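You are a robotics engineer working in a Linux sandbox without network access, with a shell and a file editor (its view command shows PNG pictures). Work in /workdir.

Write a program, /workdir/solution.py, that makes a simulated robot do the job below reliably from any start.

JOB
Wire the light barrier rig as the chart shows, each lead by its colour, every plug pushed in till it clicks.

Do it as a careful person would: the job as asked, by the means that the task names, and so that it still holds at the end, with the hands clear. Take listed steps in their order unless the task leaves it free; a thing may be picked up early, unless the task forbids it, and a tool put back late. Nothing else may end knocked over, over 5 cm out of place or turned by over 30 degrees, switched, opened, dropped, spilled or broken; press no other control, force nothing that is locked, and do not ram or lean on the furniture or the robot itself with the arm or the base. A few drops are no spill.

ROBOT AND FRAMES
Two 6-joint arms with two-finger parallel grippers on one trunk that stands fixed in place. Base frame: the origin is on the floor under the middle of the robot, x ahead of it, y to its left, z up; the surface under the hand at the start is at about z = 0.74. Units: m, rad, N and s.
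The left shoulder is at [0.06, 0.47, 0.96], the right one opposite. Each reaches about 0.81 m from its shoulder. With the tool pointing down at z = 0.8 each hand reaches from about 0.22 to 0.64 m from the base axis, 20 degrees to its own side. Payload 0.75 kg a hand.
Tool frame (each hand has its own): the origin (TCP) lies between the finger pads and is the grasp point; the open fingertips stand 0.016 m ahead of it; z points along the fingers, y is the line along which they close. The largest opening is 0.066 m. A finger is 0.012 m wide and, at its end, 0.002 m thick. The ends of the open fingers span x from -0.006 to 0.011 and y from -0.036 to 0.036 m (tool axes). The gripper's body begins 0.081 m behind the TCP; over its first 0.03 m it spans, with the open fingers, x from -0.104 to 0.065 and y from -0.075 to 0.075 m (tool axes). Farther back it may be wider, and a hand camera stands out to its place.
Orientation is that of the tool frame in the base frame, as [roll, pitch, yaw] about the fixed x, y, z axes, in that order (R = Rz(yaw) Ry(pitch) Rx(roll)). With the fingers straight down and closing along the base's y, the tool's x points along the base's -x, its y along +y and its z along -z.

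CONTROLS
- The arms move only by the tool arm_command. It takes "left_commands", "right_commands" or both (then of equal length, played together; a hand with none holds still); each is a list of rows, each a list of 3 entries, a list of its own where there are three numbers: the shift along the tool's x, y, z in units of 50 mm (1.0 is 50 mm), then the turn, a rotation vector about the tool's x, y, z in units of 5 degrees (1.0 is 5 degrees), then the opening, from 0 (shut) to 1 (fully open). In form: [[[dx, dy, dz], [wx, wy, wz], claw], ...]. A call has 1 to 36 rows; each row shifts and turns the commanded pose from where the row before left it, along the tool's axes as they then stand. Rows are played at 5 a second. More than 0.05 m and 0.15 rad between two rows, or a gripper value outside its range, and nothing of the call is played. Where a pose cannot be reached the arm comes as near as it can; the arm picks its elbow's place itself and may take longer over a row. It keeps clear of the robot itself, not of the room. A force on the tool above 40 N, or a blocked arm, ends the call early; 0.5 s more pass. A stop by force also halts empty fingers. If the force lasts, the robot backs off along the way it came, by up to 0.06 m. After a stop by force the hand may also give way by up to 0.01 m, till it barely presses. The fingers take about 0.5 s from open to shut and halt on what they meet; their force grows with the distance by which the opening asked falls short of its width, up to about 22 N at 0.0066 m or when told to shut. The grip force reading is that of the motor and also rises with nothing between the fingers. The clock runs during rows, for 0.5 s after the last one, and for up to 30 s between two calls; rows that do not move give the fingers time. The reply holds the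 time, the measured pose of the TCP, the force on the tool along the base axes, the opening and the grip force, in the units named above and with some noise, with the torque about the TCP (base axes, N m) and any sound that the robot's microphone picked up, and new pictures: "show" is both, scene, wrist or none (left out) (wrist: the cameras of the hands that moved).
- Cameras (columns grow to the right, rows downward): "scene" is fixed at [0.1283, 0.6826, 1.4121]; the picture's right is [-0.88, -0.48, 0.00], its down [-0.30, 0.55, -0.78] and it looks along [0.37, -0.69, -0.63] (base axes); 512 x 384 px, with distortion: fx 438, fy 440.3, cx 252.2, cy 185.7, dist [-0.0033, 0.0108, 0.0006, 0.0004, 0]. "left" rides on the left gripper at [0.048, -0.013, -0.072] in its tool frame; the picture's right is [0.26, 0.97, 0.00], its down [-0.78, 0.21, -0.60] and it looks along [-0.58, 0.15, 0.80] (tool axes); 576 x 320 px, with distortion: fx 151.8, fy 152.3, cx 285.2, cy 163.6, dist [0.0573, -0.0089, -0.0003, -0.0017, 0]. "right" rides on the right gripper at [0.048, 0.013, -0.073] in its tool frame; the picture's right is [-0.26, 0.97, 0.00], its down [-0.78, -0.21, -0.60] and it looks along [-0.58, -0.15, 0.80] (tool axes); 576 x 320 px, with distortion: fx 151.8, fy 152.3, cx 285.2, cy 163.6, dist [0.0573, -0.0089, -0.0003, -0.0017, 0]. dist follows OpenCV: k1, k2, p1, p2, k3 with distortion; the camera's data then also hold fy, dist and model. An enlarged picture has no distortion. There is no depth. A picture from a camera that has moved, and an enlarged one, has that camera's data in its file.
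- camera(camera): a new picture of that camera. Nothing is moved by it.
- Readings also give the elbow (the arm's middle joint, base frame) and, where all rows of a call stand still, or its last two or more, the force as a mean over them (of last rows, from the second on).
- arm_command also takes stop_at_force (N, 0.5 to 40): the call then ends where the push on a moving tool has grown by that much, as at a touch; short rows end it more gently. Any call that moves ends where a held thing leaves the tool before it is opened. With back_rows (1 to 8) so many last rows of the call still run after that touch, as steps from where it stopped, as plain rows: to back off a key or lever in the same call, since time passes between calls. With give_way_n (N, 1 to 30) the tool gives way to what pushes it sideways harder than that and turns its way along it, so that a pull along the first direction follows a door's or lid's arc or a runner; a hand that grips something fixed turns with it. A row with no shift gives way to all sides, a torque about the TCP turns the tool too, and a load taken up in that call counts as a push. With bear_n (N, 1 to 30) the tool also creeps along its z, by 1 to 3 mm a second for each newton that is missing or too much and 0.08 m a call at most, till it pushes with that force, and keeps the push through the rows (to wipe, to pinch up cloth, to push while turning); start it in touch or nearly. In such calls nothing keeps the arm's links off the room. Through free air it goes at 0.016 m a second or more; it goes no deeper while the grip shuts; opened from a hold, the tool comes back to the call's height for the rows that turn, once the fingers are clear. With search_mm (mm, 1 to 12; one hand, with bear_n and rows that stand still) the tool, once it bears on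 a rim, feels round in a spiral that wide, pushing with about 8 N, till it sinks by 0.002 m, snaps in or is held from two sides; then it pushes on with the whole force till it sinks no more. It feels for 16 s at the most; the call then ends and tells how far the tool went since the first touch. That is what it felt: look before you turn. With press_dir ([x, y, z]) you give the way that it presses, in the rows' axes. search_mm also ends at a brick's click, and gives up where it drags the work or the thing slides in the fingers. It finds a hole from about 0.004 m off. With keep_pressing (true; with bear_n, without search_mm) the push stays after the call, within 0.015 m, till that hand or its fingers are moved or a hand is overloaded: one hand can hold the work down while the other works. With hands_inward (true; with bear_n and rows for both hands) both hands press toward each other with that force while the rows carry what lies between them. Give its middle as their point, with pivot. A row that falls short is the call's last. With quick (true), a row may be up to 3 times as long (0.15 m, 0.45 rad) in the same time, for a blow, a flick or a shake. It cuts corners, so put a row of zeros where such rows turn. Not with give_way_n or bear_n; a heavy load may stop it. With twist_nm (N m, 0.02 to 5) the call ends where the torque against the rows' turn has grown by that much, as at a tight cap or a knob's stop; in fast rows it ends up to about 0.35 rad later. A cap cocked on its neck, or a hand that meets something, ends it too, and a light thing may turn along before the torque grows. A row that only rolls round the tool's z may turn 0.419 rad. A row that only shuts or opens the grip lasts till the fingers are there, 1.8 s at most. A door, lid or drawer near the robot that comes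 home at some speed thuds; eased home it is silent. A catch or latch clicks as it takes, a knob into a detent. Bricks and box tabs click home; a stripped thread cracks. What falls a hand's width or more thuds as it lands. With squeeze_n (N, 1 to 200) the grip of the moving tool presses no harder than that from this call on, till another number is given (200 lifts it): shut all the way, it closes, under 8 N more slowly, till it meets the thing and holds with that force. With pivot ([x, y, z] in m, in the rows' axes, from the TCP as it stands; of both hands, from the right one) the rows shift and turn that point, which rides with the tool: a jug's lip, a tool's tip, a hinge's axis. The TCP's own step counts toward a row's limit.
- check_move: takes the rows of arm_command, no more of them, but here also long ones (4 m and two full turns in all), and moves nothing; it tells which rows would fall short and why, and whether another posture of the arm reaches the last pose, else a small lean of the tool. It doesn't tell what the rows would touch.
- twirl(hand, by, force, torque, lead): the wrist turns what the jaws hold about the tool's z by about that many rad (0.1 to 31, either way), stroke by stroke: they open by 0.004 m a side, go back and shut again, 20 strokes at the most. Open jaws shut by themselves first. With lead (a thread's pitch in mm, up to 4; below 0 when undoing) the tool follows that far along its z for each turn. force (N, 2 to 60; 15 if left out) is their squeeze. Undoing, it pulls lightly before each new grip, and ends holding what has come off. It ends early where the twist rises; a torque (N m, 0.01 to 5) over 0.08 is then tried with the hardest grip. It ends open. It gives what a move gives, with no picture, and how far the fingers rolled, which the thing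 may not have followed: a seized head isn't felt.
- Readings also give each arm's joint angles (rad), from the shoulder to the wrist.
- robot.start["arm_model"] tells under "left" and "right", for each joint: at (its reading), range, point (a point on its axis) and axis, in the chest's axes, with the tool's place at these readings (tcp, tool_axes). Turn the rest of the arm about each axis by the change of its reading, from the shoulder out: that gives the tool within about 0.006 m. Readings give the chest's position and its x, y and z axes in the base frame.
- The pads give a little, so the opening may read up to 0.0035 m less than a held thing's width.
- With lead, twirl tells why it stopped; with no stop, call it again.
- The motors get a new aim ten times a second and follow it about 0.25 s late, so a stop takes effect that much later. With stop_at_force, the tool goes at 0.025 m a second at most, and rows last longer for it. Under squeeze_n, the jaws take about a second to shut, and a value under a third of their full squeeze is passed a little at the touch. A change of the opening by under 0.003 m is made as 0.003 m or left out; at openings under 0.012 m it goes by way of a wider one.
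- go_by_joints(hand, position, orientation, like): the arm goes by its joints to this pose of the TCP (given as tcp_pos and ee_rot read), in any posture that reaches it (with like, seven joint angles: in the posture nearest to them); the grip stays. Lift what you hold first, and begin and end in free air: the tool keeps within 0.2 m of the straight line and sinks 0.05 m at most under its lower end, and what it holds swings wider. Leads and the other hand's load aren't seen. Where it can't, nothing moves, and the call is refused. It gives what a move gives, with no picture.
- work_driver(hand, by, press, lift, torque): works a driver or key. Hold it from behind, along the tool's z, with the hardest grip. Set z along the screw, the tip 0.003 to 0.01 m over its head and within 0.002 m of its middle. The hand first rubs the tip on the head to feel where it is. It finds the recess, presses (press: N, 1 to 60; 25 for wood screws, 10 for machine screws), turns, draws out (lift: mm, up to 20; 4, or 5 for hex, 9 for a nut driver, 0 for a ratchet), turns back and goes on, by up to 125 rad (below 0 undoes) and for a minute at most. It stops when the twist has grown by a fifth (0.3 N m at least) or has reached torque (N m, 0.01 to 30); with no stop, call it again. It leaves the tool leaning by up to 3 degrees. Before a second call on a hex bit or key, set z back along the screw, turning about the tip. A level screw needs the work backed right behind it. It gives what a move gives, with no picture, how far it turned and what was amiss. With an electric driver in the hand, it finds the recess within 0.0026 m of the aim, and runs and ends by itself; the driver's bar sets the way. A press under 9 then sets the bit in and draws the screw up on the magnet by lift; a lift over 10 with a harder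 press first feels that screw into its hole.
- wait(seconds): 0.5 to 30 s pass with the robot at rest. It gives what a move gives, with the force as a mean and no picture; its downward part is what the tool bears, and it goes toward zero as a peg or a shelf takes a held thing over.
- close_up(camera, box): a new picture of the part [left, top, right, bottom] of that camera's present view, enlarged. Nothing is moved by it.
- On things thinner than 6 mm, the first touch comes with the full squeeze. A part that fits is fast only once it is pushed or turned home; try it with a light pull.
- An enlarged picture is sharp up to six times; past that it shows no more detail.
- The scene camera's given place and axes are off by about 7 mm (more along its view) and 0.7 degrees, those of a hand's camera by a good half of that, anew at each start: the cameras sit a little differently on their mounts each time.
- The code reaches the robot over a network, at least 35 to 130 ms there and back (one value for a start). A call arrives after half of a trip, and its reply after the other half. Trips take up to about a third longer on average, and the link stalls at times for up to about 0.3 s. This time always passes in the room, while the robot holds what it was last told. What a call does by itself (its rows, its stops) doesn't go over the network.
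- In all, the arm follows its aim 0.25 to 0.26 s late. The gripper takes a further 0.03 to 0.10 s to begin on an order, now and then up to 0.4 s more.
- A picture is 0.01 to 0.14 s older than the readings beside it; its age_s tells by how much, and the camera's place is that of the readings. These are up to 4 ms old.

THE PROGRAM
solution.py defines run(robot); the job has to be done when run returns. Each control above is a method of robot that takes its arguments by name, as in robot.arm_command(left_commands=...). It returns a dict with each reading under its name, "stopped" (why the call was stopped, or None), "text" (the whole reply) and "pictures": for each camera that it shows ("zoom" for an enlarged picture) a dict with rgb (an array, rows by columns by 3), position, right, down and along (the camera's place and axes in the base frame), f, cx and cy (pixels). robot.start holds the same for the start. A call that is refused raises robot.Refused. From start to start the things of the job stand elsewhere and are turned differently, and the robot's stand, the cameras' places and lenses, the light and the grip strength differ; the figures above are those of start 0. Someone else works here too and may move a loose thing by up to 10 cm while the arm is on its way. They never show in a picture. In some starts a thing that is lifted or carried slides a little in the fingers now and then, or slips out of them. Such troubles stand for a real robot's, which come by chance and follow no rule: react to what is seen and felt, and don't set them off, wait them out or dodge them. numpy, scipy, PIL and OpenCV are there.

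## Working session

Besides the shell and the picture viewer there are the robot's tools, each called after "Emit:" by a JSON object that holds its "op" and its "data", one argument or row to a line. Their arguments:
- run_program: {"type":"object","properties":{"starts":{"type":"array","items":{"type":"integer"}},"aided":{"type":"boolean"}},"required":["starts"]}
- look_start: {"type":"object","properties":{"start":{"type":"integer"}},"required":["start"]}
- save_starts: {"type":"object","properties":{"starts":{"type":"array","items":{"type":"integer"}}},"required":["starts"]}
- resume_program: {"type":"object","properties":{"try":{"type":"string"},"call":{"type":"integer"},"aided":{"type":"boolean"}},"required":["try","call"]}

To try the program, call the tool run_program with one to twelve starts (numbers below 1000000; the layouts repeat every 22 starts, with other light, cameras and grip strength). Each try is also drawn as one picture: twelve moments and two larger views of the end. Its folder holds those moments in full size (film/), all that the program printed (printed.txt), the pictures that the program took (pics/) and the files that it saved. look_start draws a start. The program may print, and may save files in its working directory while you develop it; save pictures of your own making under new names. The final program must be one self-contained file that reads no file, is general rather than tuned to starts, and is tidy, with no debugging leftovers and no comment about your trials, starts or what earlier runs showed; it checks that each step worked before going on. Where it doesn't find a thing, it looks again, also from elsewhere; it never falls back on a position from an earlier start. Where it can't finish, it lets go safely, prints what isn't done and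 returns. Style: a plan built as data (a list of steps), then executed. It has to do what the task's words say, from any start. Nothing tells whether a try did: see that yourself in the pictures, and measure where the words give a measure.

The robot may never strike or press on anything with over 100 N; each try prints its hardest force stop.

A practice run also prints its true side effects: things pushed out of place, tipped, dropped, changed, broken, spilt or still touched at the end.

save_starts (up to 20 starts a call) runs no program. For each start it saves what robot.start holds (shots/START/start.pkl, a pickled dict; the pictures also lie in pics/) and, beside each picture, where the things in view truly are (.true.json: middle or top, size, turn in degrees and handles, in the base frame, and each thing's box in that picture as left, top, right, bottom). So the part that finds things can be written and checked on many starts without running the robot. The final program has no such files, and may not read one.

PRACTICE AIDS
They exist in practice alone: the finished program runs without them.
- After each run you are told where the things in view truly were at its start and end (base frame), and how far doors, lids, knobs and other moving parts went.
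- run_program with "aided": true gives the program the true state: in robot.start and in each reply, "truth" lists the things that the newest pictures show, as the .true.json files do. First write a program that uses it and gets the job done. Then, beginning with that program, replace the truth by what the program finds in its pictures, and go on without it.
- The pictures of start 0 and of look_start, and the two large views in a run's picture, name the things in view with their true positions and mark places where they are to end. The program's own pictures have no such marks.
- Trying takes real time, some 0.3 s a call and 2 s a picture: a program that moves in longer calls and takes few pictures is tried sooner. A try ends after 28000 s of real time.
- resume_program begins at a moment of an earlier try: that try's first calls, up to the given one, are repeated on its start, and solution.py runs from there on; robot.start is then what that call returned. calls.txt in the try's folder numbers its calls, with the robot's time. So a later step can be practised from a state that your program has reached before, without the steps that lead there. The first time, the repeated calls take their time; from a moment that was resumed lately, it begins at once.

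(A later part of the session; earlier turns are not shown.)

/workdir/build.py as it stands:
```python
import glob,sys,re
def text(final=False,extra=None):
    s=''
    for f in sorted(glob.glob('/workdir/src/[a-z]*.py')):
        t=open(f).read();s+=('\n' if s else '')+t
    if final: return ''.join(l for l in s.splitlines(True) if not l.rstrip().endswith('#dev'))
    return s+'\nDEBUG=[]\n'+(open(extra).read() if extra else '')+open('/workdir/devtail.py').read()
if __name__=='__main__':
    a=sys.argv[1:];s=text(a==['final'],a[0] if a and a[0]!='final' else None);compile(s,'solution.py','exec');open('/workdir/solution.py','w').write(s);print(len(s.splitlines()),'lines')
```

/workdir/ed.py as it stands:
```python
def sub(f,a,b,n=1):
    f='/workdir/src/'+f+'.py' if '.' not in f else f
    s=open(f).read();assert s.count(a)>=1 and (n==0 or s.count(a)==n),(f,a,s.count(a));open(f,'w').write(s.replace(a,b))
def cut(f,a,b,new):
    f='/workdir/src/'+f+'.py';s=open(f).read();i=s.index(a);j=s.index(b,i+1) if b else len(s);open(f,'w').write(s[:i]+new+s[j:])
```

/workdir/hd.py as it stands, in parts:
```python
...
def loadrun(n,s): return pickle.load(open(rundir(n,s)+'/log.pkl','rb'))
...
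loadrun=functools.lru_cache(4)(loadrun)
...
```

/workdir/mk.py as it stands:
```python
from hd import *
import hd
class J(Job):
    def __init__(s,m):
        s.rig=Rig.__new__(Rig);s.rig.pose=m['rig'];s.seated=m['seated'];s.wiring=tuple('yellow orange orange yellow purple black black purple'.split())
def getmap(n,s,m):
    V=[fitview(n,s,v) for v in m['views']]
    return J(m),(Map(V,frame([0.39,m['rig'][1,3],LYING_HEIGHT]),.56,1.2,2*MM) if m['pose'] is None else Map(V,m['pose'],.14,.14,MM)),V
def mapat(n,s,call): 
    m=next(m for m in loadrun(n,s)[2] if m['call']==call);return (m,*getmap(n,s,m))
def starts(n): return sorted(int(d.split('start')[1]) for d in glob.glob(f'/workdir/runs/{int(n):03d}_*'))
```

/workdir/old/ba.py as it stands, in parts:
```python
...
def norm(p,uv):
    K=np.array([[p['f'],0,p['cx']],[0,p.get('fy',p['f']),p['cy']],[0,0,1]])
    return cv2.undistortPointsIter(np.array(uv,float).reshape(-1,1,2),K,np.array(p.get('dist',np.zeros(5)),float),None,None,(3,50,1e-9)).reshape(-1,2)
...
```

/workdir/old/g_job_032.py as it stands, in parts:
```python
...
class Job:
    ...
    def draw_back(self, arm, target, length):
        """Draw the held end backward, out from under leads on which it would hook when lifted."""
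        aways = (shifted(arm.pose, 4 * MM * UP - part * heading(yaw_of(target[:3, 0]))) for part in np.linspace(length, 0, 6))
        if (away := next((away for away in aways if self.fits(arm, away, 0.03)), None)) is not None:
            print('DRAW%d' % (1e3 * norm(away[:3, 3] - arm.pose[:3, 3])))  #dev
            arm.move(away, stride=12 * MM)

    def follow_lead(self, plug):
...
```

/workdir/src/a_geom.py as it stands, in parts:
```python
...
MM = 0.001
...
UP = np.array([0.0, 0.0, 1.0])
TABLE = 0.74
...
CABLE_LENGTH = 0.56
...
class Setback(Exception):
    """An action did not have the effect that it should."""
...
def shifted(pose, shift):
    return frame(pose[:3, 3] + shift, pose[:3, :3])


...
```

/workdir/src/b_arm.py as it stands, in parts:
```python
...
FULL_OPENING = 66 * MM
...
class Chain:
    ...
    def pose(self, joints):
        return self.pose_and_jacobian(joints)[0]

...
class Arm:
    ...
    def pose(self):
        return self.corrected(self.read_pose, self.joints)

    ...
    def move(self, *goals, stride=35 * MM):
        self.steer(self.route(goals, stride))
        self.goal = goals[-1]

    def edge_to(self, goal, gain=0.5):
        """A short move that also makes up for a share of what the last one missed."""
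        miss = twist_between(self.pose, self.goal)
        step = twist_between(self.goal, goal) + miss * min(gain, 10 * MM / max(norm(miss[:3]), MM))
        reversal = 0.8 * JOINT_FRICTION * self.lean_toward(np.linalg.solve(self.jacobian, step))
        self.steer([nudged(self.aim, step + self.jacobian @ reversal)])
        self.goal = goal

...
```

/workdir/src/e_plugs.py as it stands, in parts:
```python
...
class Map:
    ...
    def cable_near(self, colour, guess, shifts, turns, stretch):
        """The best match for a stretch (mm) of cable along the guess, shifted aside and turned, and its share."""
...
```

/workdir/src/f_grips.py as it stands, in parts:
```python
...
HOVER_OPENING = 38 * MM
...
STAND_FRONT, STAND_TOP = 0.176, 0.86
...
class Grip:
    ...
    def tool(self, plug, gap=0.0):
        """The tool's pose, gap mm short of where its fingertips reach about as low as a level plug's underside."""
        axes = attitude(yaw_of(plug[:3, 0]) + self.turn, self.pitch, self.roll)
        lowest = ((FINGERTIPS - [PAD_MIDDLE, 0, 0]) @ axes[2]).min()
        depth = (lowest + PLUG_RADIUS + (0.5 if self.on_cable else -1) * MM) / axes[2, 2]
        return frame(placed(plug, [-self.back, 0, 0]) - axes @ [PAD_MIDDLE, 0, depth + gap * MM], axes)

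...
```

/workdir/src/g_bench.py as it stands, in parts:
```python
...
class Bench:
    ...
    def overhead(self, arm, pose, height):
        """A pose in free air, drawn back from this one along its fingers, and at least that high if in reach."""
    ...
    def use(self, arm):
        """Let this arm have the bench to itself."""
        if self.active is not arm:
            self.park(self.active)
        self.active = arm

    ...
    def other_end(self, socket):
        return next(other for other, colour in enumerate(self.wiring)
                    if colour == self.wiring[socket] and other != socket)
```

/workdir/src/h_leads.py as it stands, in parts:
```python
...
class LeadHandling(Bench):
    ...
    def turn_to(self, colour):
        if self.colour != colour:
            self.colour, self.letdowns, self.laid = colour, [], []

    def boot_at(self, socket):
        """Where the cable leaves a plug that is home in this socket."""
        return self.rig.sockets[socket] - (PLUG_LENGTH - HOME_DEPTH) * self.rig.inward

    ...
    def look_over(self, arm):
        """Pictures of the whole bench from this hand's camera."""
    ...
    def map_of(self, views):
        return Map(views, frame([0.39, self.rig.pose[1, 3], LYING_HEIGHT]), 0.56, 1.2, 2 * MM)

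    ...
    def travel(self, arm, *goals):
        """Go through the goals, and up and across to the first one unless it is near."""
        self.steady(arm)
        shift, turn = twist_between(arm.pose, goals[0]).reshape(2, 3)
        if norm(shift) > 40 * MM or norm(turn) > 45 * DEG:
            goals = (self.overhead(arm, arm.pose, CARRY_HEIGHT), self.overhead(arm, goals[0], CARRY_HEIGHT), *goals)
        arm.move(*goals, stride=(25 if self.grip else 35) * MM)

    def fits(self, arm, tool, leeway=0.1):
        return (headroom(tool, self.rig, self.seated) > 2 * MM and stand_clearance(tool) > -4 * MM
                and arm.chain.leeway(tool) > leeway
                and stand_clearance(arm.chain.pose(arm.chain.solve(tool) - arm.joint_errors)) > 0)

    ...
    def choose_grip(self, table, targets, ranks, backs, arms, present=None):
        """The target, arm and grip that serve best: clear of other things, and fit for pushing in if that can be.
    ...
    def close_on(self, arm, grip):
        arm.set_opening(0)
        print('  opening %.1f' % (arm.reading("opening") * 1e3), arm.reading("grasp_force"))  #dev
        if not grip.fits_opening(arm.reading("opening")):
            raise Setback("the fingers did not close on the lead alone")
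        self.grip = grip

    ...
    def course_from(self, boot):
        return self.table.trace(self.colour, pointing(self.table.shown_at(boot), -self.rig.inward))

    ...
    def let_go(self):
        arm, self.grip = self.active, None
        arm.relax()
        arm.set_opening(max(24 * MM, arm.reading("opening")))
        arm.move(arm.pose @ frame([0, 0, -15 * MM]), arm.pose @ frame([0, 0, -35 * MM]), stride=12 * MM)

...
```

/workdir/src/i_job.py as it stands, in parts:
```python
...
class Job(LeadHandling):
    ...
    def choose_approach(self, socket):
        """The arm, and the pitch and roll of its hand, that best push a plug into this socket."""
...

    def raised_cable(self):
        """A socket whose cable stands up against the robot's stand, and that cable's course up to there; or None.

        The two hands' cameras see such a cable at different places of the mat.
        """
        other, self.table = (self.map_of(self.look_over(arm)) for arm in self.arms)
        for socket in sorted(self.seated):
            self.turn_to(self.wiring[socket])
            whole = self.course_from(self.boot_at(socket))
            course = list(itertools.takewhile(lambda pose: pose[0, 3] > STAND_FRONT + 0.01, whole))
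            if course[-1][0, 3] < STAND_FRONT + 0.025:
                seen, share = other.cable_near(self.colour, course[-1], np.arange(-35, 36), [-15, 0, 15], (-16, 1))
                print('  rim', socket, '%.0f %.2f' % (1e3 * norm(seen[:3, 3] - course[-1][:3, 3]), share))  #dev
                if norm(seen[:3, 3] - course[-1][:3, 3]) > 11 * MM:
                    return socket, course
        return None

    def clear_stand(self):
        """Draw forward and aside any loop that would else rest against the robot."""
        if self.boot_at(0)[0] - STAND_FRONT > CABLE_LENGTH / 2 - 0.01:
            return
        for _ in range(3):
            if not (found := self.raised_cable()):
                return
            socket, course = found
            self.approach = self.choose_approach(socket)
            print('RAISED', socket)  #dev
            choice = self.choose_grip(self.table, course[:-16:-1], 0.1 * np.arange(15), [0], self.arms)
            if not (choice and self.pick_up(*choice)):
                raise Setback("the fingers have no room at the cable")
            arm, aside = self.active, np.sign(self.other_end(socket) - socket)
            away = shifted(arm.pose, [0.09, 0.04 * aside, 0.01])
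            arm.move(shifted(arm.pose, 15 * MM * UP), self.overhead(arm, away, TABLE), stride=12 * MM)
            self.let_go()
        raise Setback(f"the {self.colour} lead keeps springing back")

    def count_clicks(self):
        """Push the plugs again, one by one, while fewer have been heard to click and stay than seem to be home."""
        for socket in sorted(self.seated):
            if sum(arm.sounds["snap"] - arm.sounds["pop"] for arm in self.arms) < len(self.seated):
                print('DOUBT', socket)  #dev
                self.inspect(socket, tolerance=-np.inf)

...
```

View /workdir/runs/052_start261/film.png

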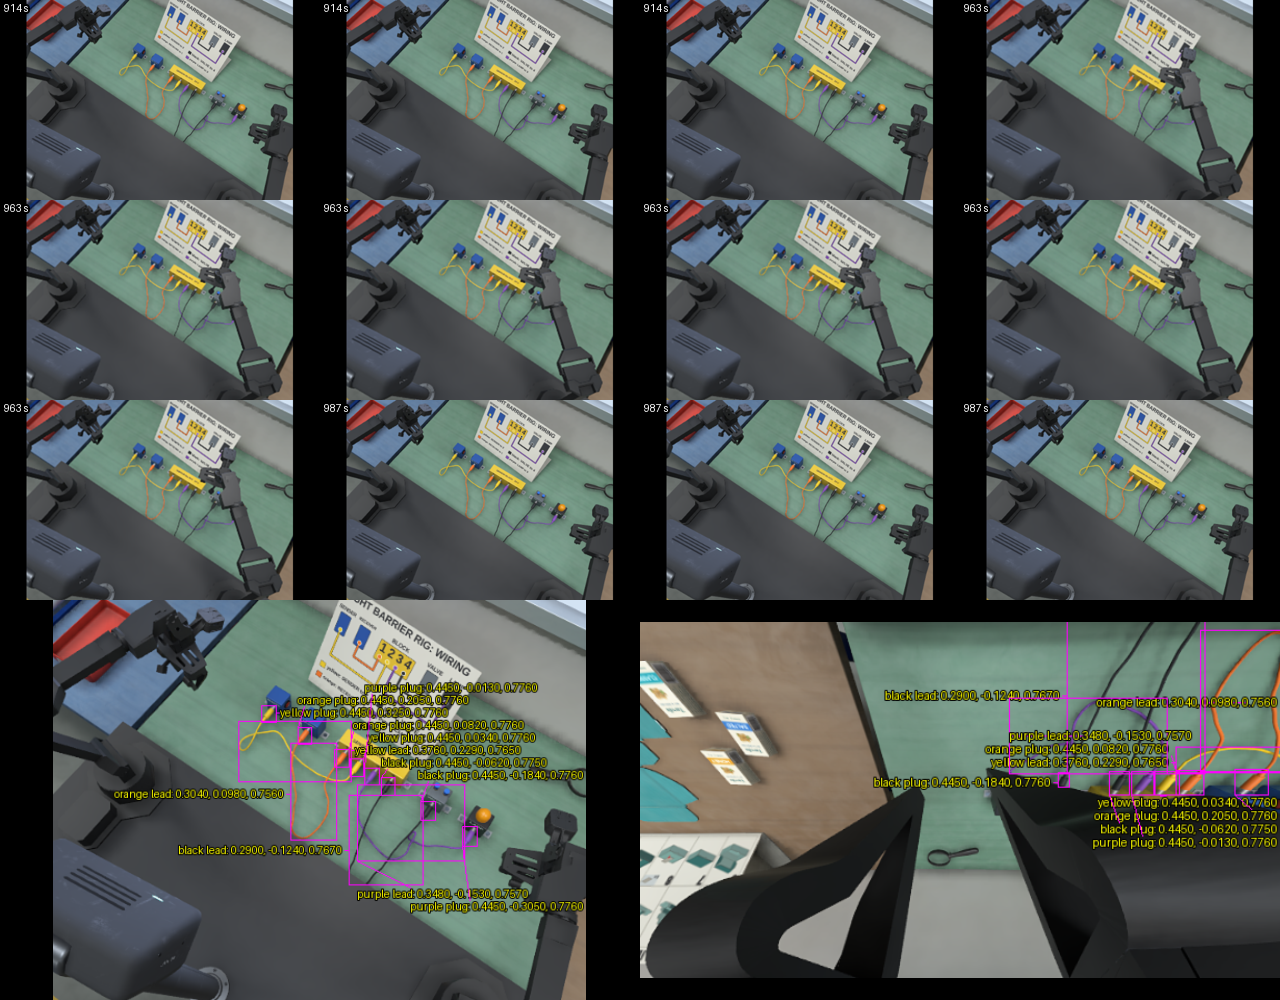

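```bash
cd /workdir && grep -n "SURVEY_STATIONS" src/*.py | head -3; cat src/g_bench.py | head -60; python - <<'E'
from ed import *
cut('i_job','    def raised_cable','    def count_clicks','''    def raised_cable(self):
        """A socket whose cable stands up against the robot's stand, and that cable's course up to there; or None.

        The two hands' cameras see such a cable at different places of the mat, the nearer one about rightly.
        """
        maps = [self.map_of(self.look_over(arm)) for arm in self.arms]
        for socket in sorted(self.seated):
            self.turn_to(self.wiring[socket])
            self.approach = self.choose_approach(socket)
            self.table, other = maps if self.approach.arm is self.arms[0] else maps[::-1]
            whole = self.course_from(self.boot_at(socket))
            course = list(itertools.takewhile(lambda pose: pose[0, 3] > STAND_FRONT + 0.01, whole))
            if course[-1][0, 3] < STAND_FRONT + 0.025:
                seen, share = other.cable_near(self.colour, course[-1], np.arange(-35, 36), [-15, 0, 15], (-16, 1))
                print('  rim', socket, '%.0f %.2f' % (1e3 * norm(seen[:3, 3] - course[-1][:3, 3]), share))  #dev
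                if share > 0.25 and norm(seen[:3, 3] - course[-1][:3, 3]) > 11 * MM:
                    return socket, course
        return None

    def clear_stand(self):
        """Draw forward and aside any loop that would else rest against the robot."""
        if self.boot_at(0)[0] - STAND_FRONT > CABLE_LENGTH / 2 - 0.01:
            return
        for _ in range(3):
            if not (found := self.raised_cable()):
                return
            socket, course = found
            print('RAISED', socket)  #dev
            if not (choice := self.choose_grip(self.table, course[:-16:-1], 0.1 * np.arange(15), [0], self.arms)):
                raise Setback("the fingers have no room at the cable")
            target, arm, grip = choice
            self.use(arm)
            arm.claw = HOVER_OPENING / FULL_OPENING
            self.travel(arm, grip.tool(target, 60))
            for gap in (25, 8, 3):
                arm.edge_to(grip.tool(target, gap), gain=0.7)
            self.close_on(arm, grip)
            away = shifted(arm.pose, [0.08, 0.05 * np.sign(self.other_end(socket) - socket), 0.01])
            print('  away', target[:3, 3], away[:3, 3], self.fits(arm, away))  #dev
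            arm.move(shifted(arm.pose, 15 * MM * UP), self.overhead(arm, away, TABLE), stride=12 * MM)
            self.let_go()
        raise Setback(f"the {self.colour} lead keeps springing back")

''')
E
python res.py 49 261 746 9
```

```text
src/g_bench.py:6:SURVEY_STATIONS = ((0.35, 0.13, 1.08, -11, -11, -18), (0.38, 0.13, 1.08, -16, 7, -14), (0.41, 0.13, 1.08, -20, 24, -8))
src/g_bench.py:56:        for station in SURVEY_STATIONS + RIG_STATIONS:
src/g_bench.py:59:            if station == SURVEY_STATIONS[1]:

# --------------------------------------------------------------------------------- the bench
# Stations are x, y, z (m), yaw, pitch, roll (degrees) for the left hand.

PARKING = (0.30, 0.42, 1.05, -15, 0)
SURVEY_STATIONS = ((0.35, 0.13, 1.08, -11, -11, -18), (0.38, 0.13, 1.08, -16, 7, -14), (0.41, 0.13, 1.08, -20, 24, -8))
RIG_STATIONS = ((0.36, 0.13, 0.94, -15, 46), (0.40, 0.06, 0.95, -15, 52), (0.32, 0.08, 0.93, -15, 50))
CALIBRATION_STATIONS = ((-0.10, 0.12, 0.86, 15, 35, -25), (-0.15, 0.25, 0.85, 0, 45),  # x, y from the rig
                        (-0.12, 0.12, 0.93, -70, 15), (-0.20, 0.38, 0.98, -45, 35))
CHART_STATIONS = ((-0.14, 0.10, 1.03, -20, 60), (-0.18, 0.16, 1.0, -15, 68),  # x from the rig
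                  (-0.10, 0.04, 1.06, -20, 55))
CARRY_HEIGHT = TABLE + 0.14
FINGER_BOX = (170, 85, 406, 216)


class Bench:
    """The two arms, and the rig and the chart as they have measured and read them."""

    def __init__(self, robot):
        self.arms = [Arm(robot, "left"), Arm(robot, "right")]
        self.active, self.rig, self.wiring, self.sightings = self.arms[0], None, None, []

    def overhead(self, arm, pose, height):
        """A pose in free air, drawn back from this one along its fingers, and at least that high if in reach."""
        spot = placed(pose, [0, 0, max(0, height - pose[2, 3]) / min(pose[2, 2], -0.3)])
        spot[0] = np.clip(spot[0], 0.28, self.rig.pose[0, 3] - 0.08 if self.rig else np.inf)
        for place in np.linspace(spot, [0.33, 0.25 * arm.sign, spot[2]], 20):
            if arm.chain.leeway(choice := frame(place, pose[:3, :3])) > 0.08:
                return choice
        raised = shifted(pose, 30 * MM * UP)
        return raised if arm.chain.leeway(raised) > 0 else pose

    def steady(self, arm):
        """After a stop, lift the hand clear and command its pose anew."""
        if arm.adrift:
            arm.move(self.overhead(arm, arm.pose, CARRY_HEIGHT))
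            arm.anchor()

    def park(self, arm):
        arm.move(self.overhead(arm, arm.pose, CARRY_HEIGHT + 0.02), arm.station(*PARKING))
        if arm.adrift:
            arm.anchor()

    def use(self, arm):
        """Let this arm have the bench to itself."""
        if self.active is not arm:
            self.park(self.active)
        self.active = arm

    def stand_clear(self):
        for arm in sorted(self.arms, key=lambda arm: arm is not self.active):
            self.park(arm)

    def tune_camera(self, arm):
        views = [arm.zoom(FINGER_BOX)]
        for station in SURVEY_STATIONS + RIG_STATIONS:
            arm.move(arm.station(*station))
            views.append(arm.zoom(FINGER_BOX))
            if station == SURVEY_STATIONS[1]:
                balance_colours(arm)
1837 lines
left 1.9907912211527287e-26
right 1.1942783140360979e-30
```

Emit:
{"op": "resume_program", "data": {
  "try": "049_start261",
  "call": 746
}}

```text
start 261: the program ran to its end; ended at 964 s after 39 calls; force stops 2, the hardest at 40 N; side effects: black lead is still touched; picture: runs/053_start261/film.png
truly, at the start (base frame, m): yellow lead middle [0.239, 0.3, 0.743]; yellow plug middle [0.212, 0.143, 0.747], turned 171.0 degrees; yellow plug middle [0.259, 0.142, 0.747], turned 9.0 degrees; orange lead middle [0.27, -0.149, 0.743]; orange plug middle [0.275, 0.012, 0.747], turned 144.0 degrees; orange plug middle [0.314, -0.012, 0.747], turned -27.0 degrees; black lead middle [0.434, 0.369, 0.743]; black plug middle [0.394, 0.214, 0.747], turned 162.0 degrees; black plug middle [0.44, 0.209, 0.747], turned 166.0 degrees; purple lead middle [0.225, -0.27, 0.743]; purple plug middle [0.232, -0.11, 0.747], turned 14.0 degrees; wiring chart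 middle [0.685, 0.093, 0.873], turned -97.0 degrees
truly, at the end (base frame, m): yellow lead middle [0.376, 0.229, 0.765]; yellow plug middle [0.445, 0.034, 0.776], turned -93.0 degrees; yellow plug middle [0.445, 0.325, 0.776], turned 92.0 degrees; orange lead middle [0.304, 0.098, 0.756]; orange plug middle [0.445, 0.205, 0.776], turned -82.0 degrees; orange plug middle [0.445, 0.082, 0.776], turned -80.0 degrees; black lead middle [0.279, -0.225, 0.783]; black plug middle [0.444, -0.186, 0.777], turned -79.0 degrees; black plug middle [0.359, -0.148, 0.748], turned 177.0 degrees; purple lead middle [0.336, -0.156, 0.757]; purple plug middle [0.445, -0.305, 0.776], turned 91.0 degrees; purple plug middle [0.445, -0.013, 0.776], turned 86.0 degrees
```

```bash
cd /workdir && cat runs/053_start261/out.txt | tail -40
```

```text
  rim 5 22 0.68
RAISED 5
  grip right cost 1.32 [ 0. 42. -8.  0.] clutter 0.00
  opening 0.0 27.6
  away [ 0.2 -0.1  0.7] [ 0.3 -0.   0.8] True
   !! 32 stopped in row 21 (right hand): the force on the tool passed its limit at 40 N (the readings are from after the stop); the commanded pose is now the measured one None 
  SETBACK stopped in row 21 (right hand): the force on the tool passed its limit at 40 N (the readings are from after the stop); the commanded pose is now the measured one [32 t=954]
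   !! 35 stopped in row 6 (right hand): the force on the tool passed its limit at 40 N (the readings are from after the stop); the commanded pose is now the measured one pop 
  SETBACK stopped in row 6 (right hand): the force on the tool passed its limit at 40 N (the readings are from after the stop); the commanded pose is now the measured one [35 t=957]
Could not keep the leads off the robot: stopped in row 6 (right hand): the force on the tool passed its limit at 40 N (the readings are from after the stop); the commanded pose is now the measured one
SEATED {0, 1, 2, 3, 4, 5, 6, 7}
END [39 t=964] real 96 cpu 2
```

```bash
cd /workdir && cat runs/053_start261/calls.txt | tail -18 | cut -c1-220; cat > t40.py <<'E'
from mk import *
L,F,M=loadrun(53,261)
for i,l in enumerate(L):
    if i>=22 and l[0]=='arm_command':
        r=l[2];print(i,len(l[1].get('right_commands') or []),np.round(r['right_tcp_pos'],3),np.round(r['right_ee_rot'],2),np.round(r['right_contact_force'],0),r['right_opening'],r['stopped'] is not None)
E
python t40.py; cat src/b_arm.py | sed -n 60,200p
```

```text
768 931.5 s close_up
769 939.7 s arm_command
770 940.4 s arm_command
771 941.2 s arm_command
772 941.9 s arm_command
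773 943.1 s arm_command
774 945.6 s arm_command
775 946.4 s arm_command
776 947.5 s arm_command
777 949.1 s arm_command
778 953.7 s arm_command
779 954.5 s arm_command
780 955.3 s go_by_joints
781 956.9 s arm_command
782 957.6 s arm_command
783 958.4 s go_by_joints
784 962.9 s arm_command
785 964.0 s arm_command
23 32 [ 0.231 -0.103  0.802] [-2.97  0.75  0.57] [11. 14. -8.] 0.0381 False
24 1 [ 0.212 -0.105  0.781] [-2.97  0.74  0.56] [ 7.  9. -5.] 0.0381 False
25 1 [ 0.2   -0.109  0.766] [-2.96  0.74  0.58] [2. 1. 3.] 0.0381 False
26 1 [ 0.198 -0.109  0.762] [-2.96  0.74  0.57] [4. 4. 6.] 0.0381 False
27 2 [ 0.197 -0.11   0.76 ] [-2.96  0.74  0.57] [2. 3. 4.] 0.0 False
28 10 [ 0.274 -0.059  0.768] [-2.98  0.75  0.56] [-14. -17.   5.] 0.0 False
29 1 [ 0.273 -0.058  0.768] [-2.98  0.75  0.56] [ 5.  7. -1.] 0.0 False
30 2 [ 0.272 -0.058  0.768] [-2.98  0.75  0.56] [ 2.  4. -0.] 0.024 False
31 4 [ 0.293 -0.053  0.791] [-2.98  0.75  0.56] [-14. -16.   4.] 0.024 False
32 36 [ 0.327 -0.205  0.926] [ 2.78  0.45 -0.51] [-9. -3. -8.] 0.0246 True
33 1 [ 0.328 -0.204  0.926] [ 2.78  0.45 -0.51] [ 12.  13. -13.] 0.0246 False
35 27 [ 0.317 -0.214  0.926] [ 2.75  0.36 -0.66] [-11.  -8.  -1.] 0.024 True
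36 1 [ 0.319 -0.215  0.927] [ 2.75  0.36 -0.66] [ 2.  3. -4.] 0.024 False
38 20 [ 0.293 -0.427  1.052] [-3.1  -0.05 -2.81] [8. 3. 2.] 0.024 False
39 0 [ 0.292 -0.427  1.052] [-3.1  -0.05 -2.81] [8. 2. 2.] 0.024 False
class Arm:
    """One arm with its gripper and camera. Poses are true ones unless they are called read."""

    def __init__(self, robot, side):
        self.robot, self.side, self.reply = robot, side, robot.start
        self.sign = 1 if side == "left" else -1
        self.chain = Chain(robot.start, side)
        self.joint_errors, self.mount_twist = np.zeros(6), np.zeros(6)
        self.aim, self.goal, self.claw, self.adrift = self.read_pose, self.pose, 1.0, True
        self.lean, self.sounds, self.colour_gain = np.zeros(6), Counter(), np.ones(3)
        self.lens = View(robot.start["pictures"][side], self)

    def call(self, control, **arguments):
        """Use one of the robot's controls, and note what its microphone heard meanwhile."""
        try:
            reply = getattr(self.robot, control)(**arguments)
        except self.robot.Refused as refusal:
            raise Setback(str(refusal)) from refusal
        self.sounds.update(re.findall(r"\w+", str(reply.get("heard", ""))))
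        return reply

    def reading(self, name):
        return np.array(self.reply[f"{self.side}_{name}"])

    @property
    def joints(self):
        return self.reading("joint angles")[self.chain.used]

    @property
    def read_pose(self):
        return frame(self.reading("tcp_pos"), Rotation.from_euler("xyz", self.reading("ee_rot")).as_matrix())

    @property
    def pose(self):
        return self.corrected(self.read_pose, self.joints)

    @property
    def jacobian(self):
        return self.chain.pose_and_jacobian(self.joints + self.joint_errors)[1]

    def corrected(self, read_pose, joints):
        return self.chain.pose(joints + self.joint_errors) @ inv(self.chain.pose(joints)) @ read_pose

    def mount_error(self):
        return nudged(frame(FINGER_APEX), self.mount_twist) @ frame(-FINGER_APEX)

    def station(self, x, y, z, yaw, pitch, roll=0):
        """A pose given in m and degrees for the left hand, mirrored for the right."""
        return frame([x, self.sign * y, z], attitude(self.sign * yaw * DEG, pitch * DEG, self.sign * roll * DEG))

    def rows(self, aims):
        """The command rows that lead the commanded pose through the aims."""
        rows = []
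        for start, end in zip([self.aim] + aims, aims):
            twist = twist_between(np.eye(4), inv(start) @ end)
            count = int(max(norm(twist[:3]) / 0.045, norm(twist[3:]) / 0.145)) + 1
            shift, turn = twist[:3] / count, twist[3:] / count
            rows += [[(rotation(-i * turn) @ shift / 0.05).tolist(), (turn / (5 * DEG)).tolist(), float(self.claw)]
                     for i in range(count)]
        return rows

    def steer(self, aims):
        rows = self.rows(aims)
        for first in range(0, len(rows), 36):
            self.reply = self.call("arm_command", show="none", **{f"{self.side}_commands": rows[first:first + 36]})
            if self.reply["stopped"] or "out of reach" in self.reply["text"]:
                self.aim, self.goal, self.adrift = self.read_pose, self.pose, True
                raise Setback(self.reply["stopped"] or f"the {self.side} hand fell short")
        self.aim = aims[-1]

    def aim_for(self, joints):
        """The commanded pose under which the joints, sagging and held back by friction, come to these angles."""
        levers = self.chain.pose_and_jacobian(joints)[1][2]
        return self.chain.pose(joints + JOINT_SAG * levers + JOINT_FRICTION * self.lean)

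    def anchor(self):
        """Command the present pose outright: rows are relative, and at first or after a stop the aim is unknown."""
        self.lean = np.zeros(6)
        self.aim = self.aim_for(self.joints)
        self.reply = self.call(
            "go_by_joints", hand=self.side, position=self.aim[:3, 3].tolist(),
            orientation=Rotation.from_matrix(self.aim[:3, :3]).as_euler("xyz").tolist(),
            like=self.reading("joint angles").tolist())
        self.goal, self.adrift = self.pose, bool(self.reply["stopped"])

    def route(self, goals, stride):
        """Aims that lead the tool on straight lines through the goals."""
        joints, aims = self.joints, []
        for goal in goals:
            first, last = joints, self.chain.solve(goal)
            if last is None:
                raise Setback(f"the {self.side} hand cannot reach that far")
            last = last - self.joint_errors
            start, end = self.chain.pose(first)[:3, 3], self.chain.pose(last)[:3, 3]
            count = int(max(norm(end - start) / stride, abs(last - first).max() / 0.12)) + 1
            for share in np.arange(1, count + 1) / count:
                between = first + share * (last - first)
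                on_line = frame(start + share * (end - start), self.chain.pose(between)[:3, :3])
                solved = self.chain.solve(on_line, between)
                before, joints = joints, between if solved is None else solved
                self.lean_toward(joints - before)
                aims.append(self.aim_for(joints))
        return aims

    def lean_toward(self, turns):
        """Note which way (-1 to 1) each joint is driven against its friction, and give the change."""
        before, self.lean = self.lean, np.clip(self.lean + turns / 0.002, -1, 1)
        return self.lean - before

    def move(self, *goals, stride=35 * MM):
        self.steer(self.route(goals, stride))
        self.goal = goals[-1]

    def edge_to(self, goal, gain=0.5):
        """A short move that also makes up for a share of what the last one missed."""
        miss = twist_between(self.pose, self.goal)
        step = twist_between(self.goal, goal) + miss * min(gain, 10 * MM / max(norm(miss[:3]), MM))
        reversal = 0.8 * JOINT_FRICTION * self.lean_toward(np.linalg.solve(self.jacobian, step))
        self.steer([nudged(self.aim, step + self.jacobian @ reversal)])
        self.goal = goal

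    def press(self, direction, forces, moving):
        """Add each of the forces in turn to the present push, following what gives way with the moving joints.

        The other joints only bear their load, so their friction stays out of the force reading.
        """
        aim, start, joints, jacobian = self.aim, self.pose[:3, 3], self.joints, self.jacobian
        turns = np.zeros(6)
        turns[moving] = np.linalg.solve(jacobian[:len(moving), moving], np.r_[direction, 0, 0, 0][:len(moving)])
        if norm(jacobian[3:] @ turns) > 0.4 * DEG / MM:
            print('WRIST', norm(jacobian[3:] @ turns))  #dev
            turns = np.linalg.solve(jacobian, np.r_[direction, 0, 0, 0])
        reversal, self.lean = JOINT_FRICTION * (np.sign(turns) - self.lean), np.sign(turns)
        for force in forces:
            advance = (self.pose[:3, 3] - start) @ direction
            lead = reversal + advance * turns + force * direction @ jacobian[:3] / JOINT_STIFFNESS
            self.steer([nudged(aim, twist_between(self.chain.pose(joints), self.chain.pose(joints + lead)))])
            yield force

    def relax(self):
        """Stay in place and stop pushing."""
```

View /workdir/runs/053_start261/film.png

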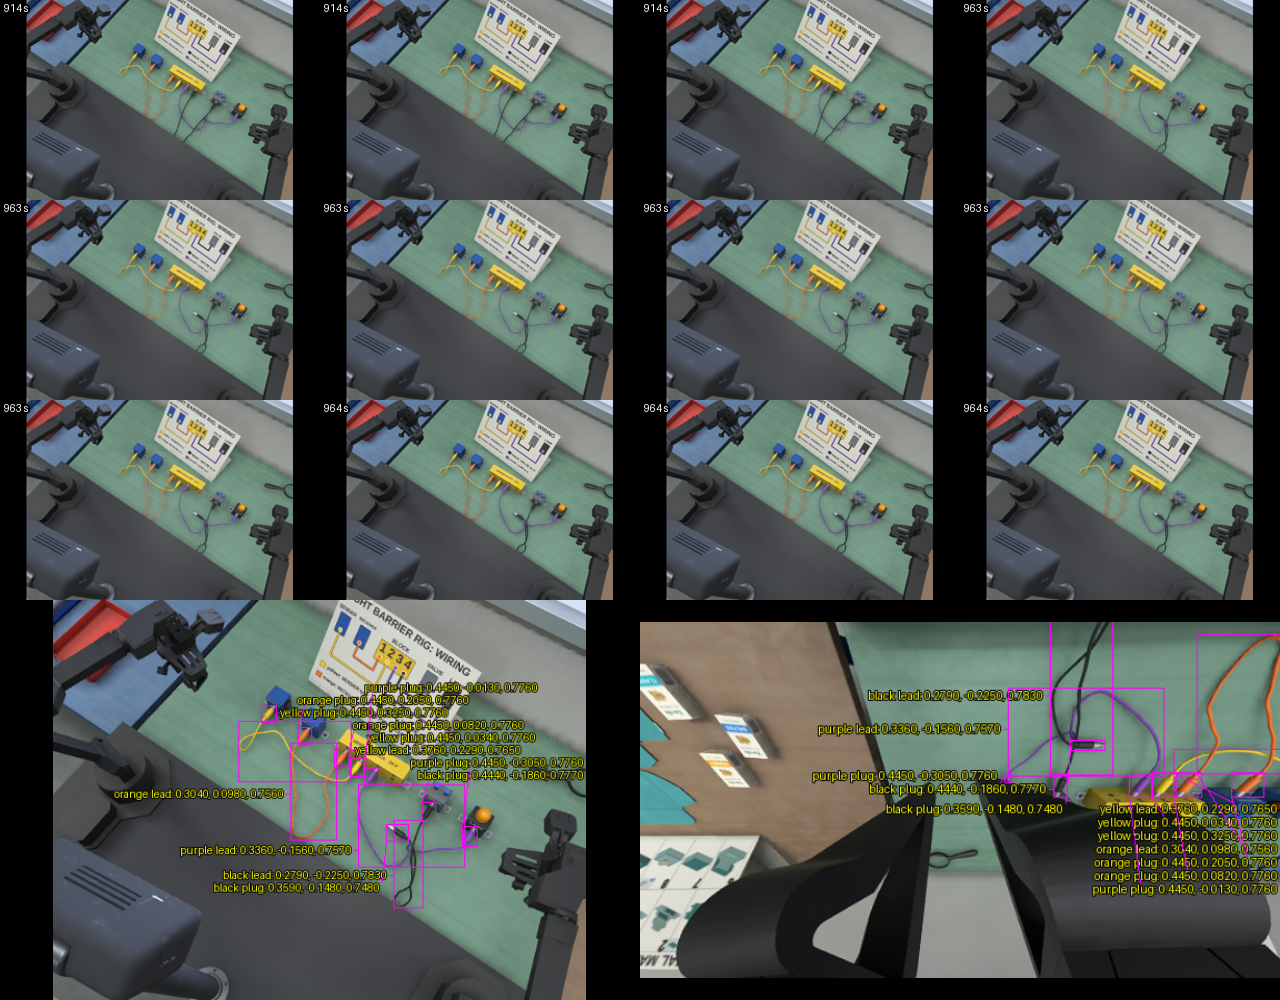

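```bash
cd /workdir && python - <<'E'
from ed import *
sub('i_job','course[:-16:-1], 0.1 * np.arange(15), [0]','course[-8:-16:-1], 0.02 * np.arange(8), [0]')
sub('i_job','[0.08, 0.05 * np.sign(self.other_end(socket) - socket), 0.01]','[0.05, 0.09 * np.sign(socket - self.other_end(socket)), 0.002]')
sub('i_job','arm.move(shifted(arm.pose, 15 * MM * UP), self.overhead(arm, away, TABLE), stride=12 * MM)','''arm.move(away, stride=12 * MM)
            self.arms[0].robot.camera(camera="scene")  #dev''')
E
python res.py 49 261 746 9
```

```text
1838 lines
left 1.9907912211527287e-26
right 1.1942783140360979e-30
```

Emit:
{"op": "resume_program", "data": {
  "try": "049_start261",
  "call": 746
}}

```text
start 261: the program ran to its end; ended at 973 s after 54 calls; force stops 0; side effects: none; picture: runs/054_start261/film.png
truly, at the start (base frame, m): yellow lead middle [0.239, 0.3, 0.743]; yellow plug middle [0.212, 0.143, 0.747], turned 171.0 degrees; yellow plug middle [0.259, 0.142, 0.747], turned 9.0 degrees; orange lead middle [0.27, -0.149, 0.743]; orange plug middle [0.275, 0.012, 0.747], turned 144.0 degrees; orange plug middle [0.314, -0.012, 0.747], turned -27.0 degrees; black lead middle [0.434, 0.369, 0.743]; black plug middle [0.394, 0.214, 0.747], turned 162.0 degrees; black plug middle [0.44, 0.209, 0.747], turned 166.0 degrees; purple lead middle [0.225, -0.27, 0.743]; purple plug middle [0.232, -0.11, 0.747], turned 14.0 degrees; wiring chart middle [0.685, 0.093, 0.873], turned -97.0 degrees
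truly, at the end (base frame, m): yellow lead middle [0.376, 0.229, 0.765]; yellow plug middle [0.445, 0.034, 0.776], turned -93.0 degrees; yellow plug middle [0.445, 0.325, 0.776], turned 92.0 degrees; orange lead middle [0.304, 0.098, 0.756]; orange plug middle [0.445, 0.205, 0.776], turned -82.0 degrees; orange plug middle [0.445, 0.082, 0.776], turned -80.0 degrees; black lead middle [0.29, -0.122, 0.756]; black plug middle [0.445, -0.184, 0.776], turned -93.0 degrees; black plug middle [0.445, -0.063, 0.775], turned -99.0 degrees; purple lead middle [0.348, -0.153, 0.757]; purple plug middle [0.445, -0.305, 0.776], turned 91.0 degrees; purple plug middle [0.445, -0.013, 0.776], turned 86.0 degrees
```

```bash
cd /workdir && cat runs/054_start261/out.txt | tail -40
```

```text
  rim 5 24 0.63
RAISED 5
  grip right cost 1.11 [ 0. 20.  0.  0.] clutter 0.00
  opening 0.0 32.8
  away [ 0.2 -0.1  0.7] [ 0.3 -0.2  0.8] True
  rim 5 1 0.55
  rim 6 2 0.68
SEATED {0, 1, 2, 3, 4, 5, 6, 7}
END [54 t=973] real 80 cpu 4
```

View /workdir/runs/054_start261/film.png

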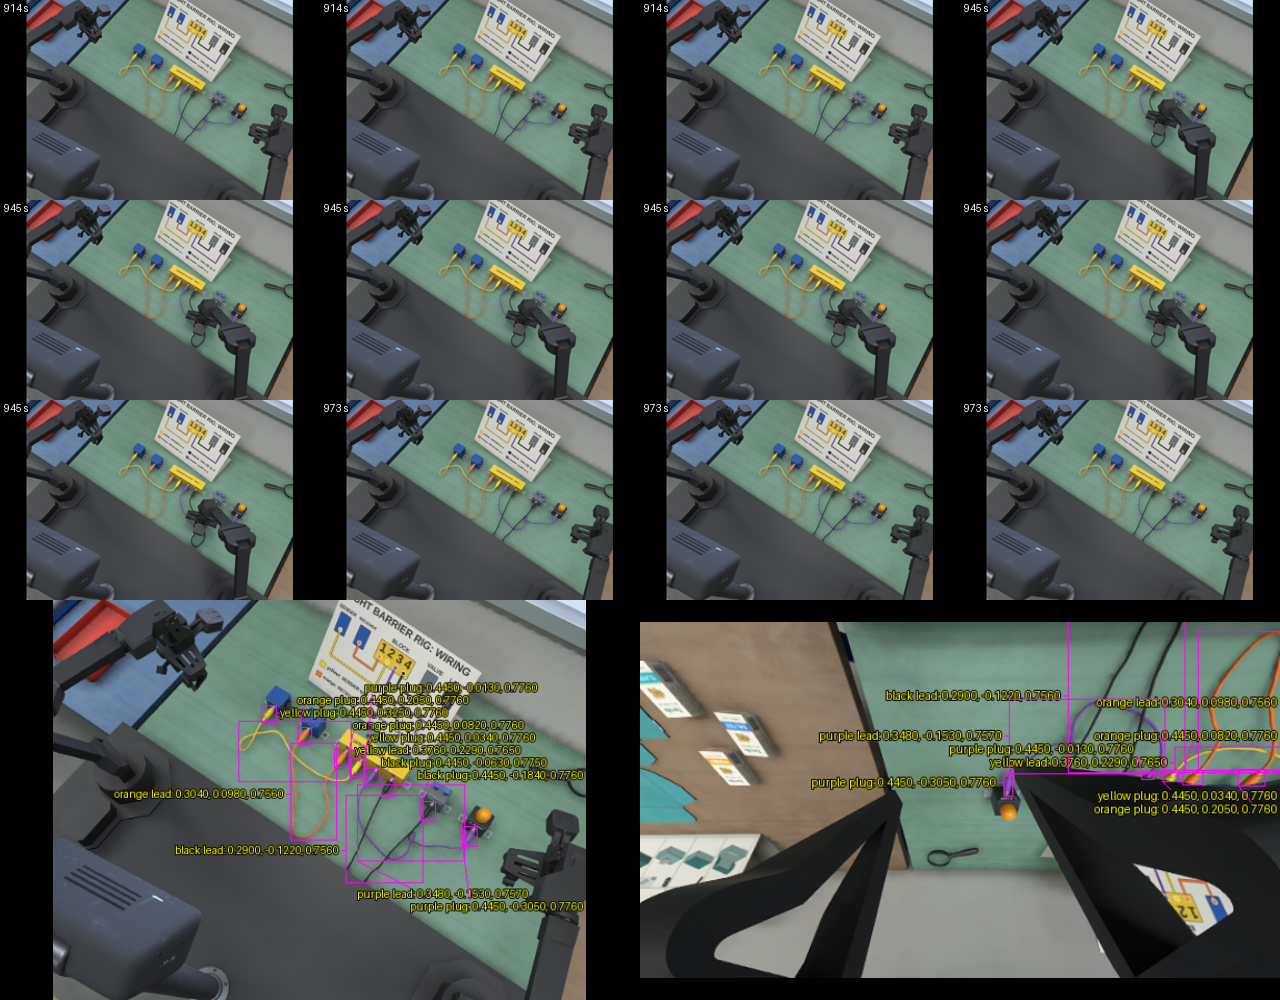

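```bash
cd /workdir && python - <<'E'
from ed import *
sub('i_job','''
            self.arms[0].robot.camera(camera="scene")  #dev''','')
sub('i_job','''            print('  away', target[:3, 3], away[:3, 3], self.fits(arm, away))  #dev
''','')
sub('i_job','"""Draw forward and aside any loop that would else rest against the robot."""','"""Draw forward and aside any loop that rests against the robot, so that it comes down on the mat."""')
E
python build.py && cp -r src old/src_055
```

```text
1817 lines
```

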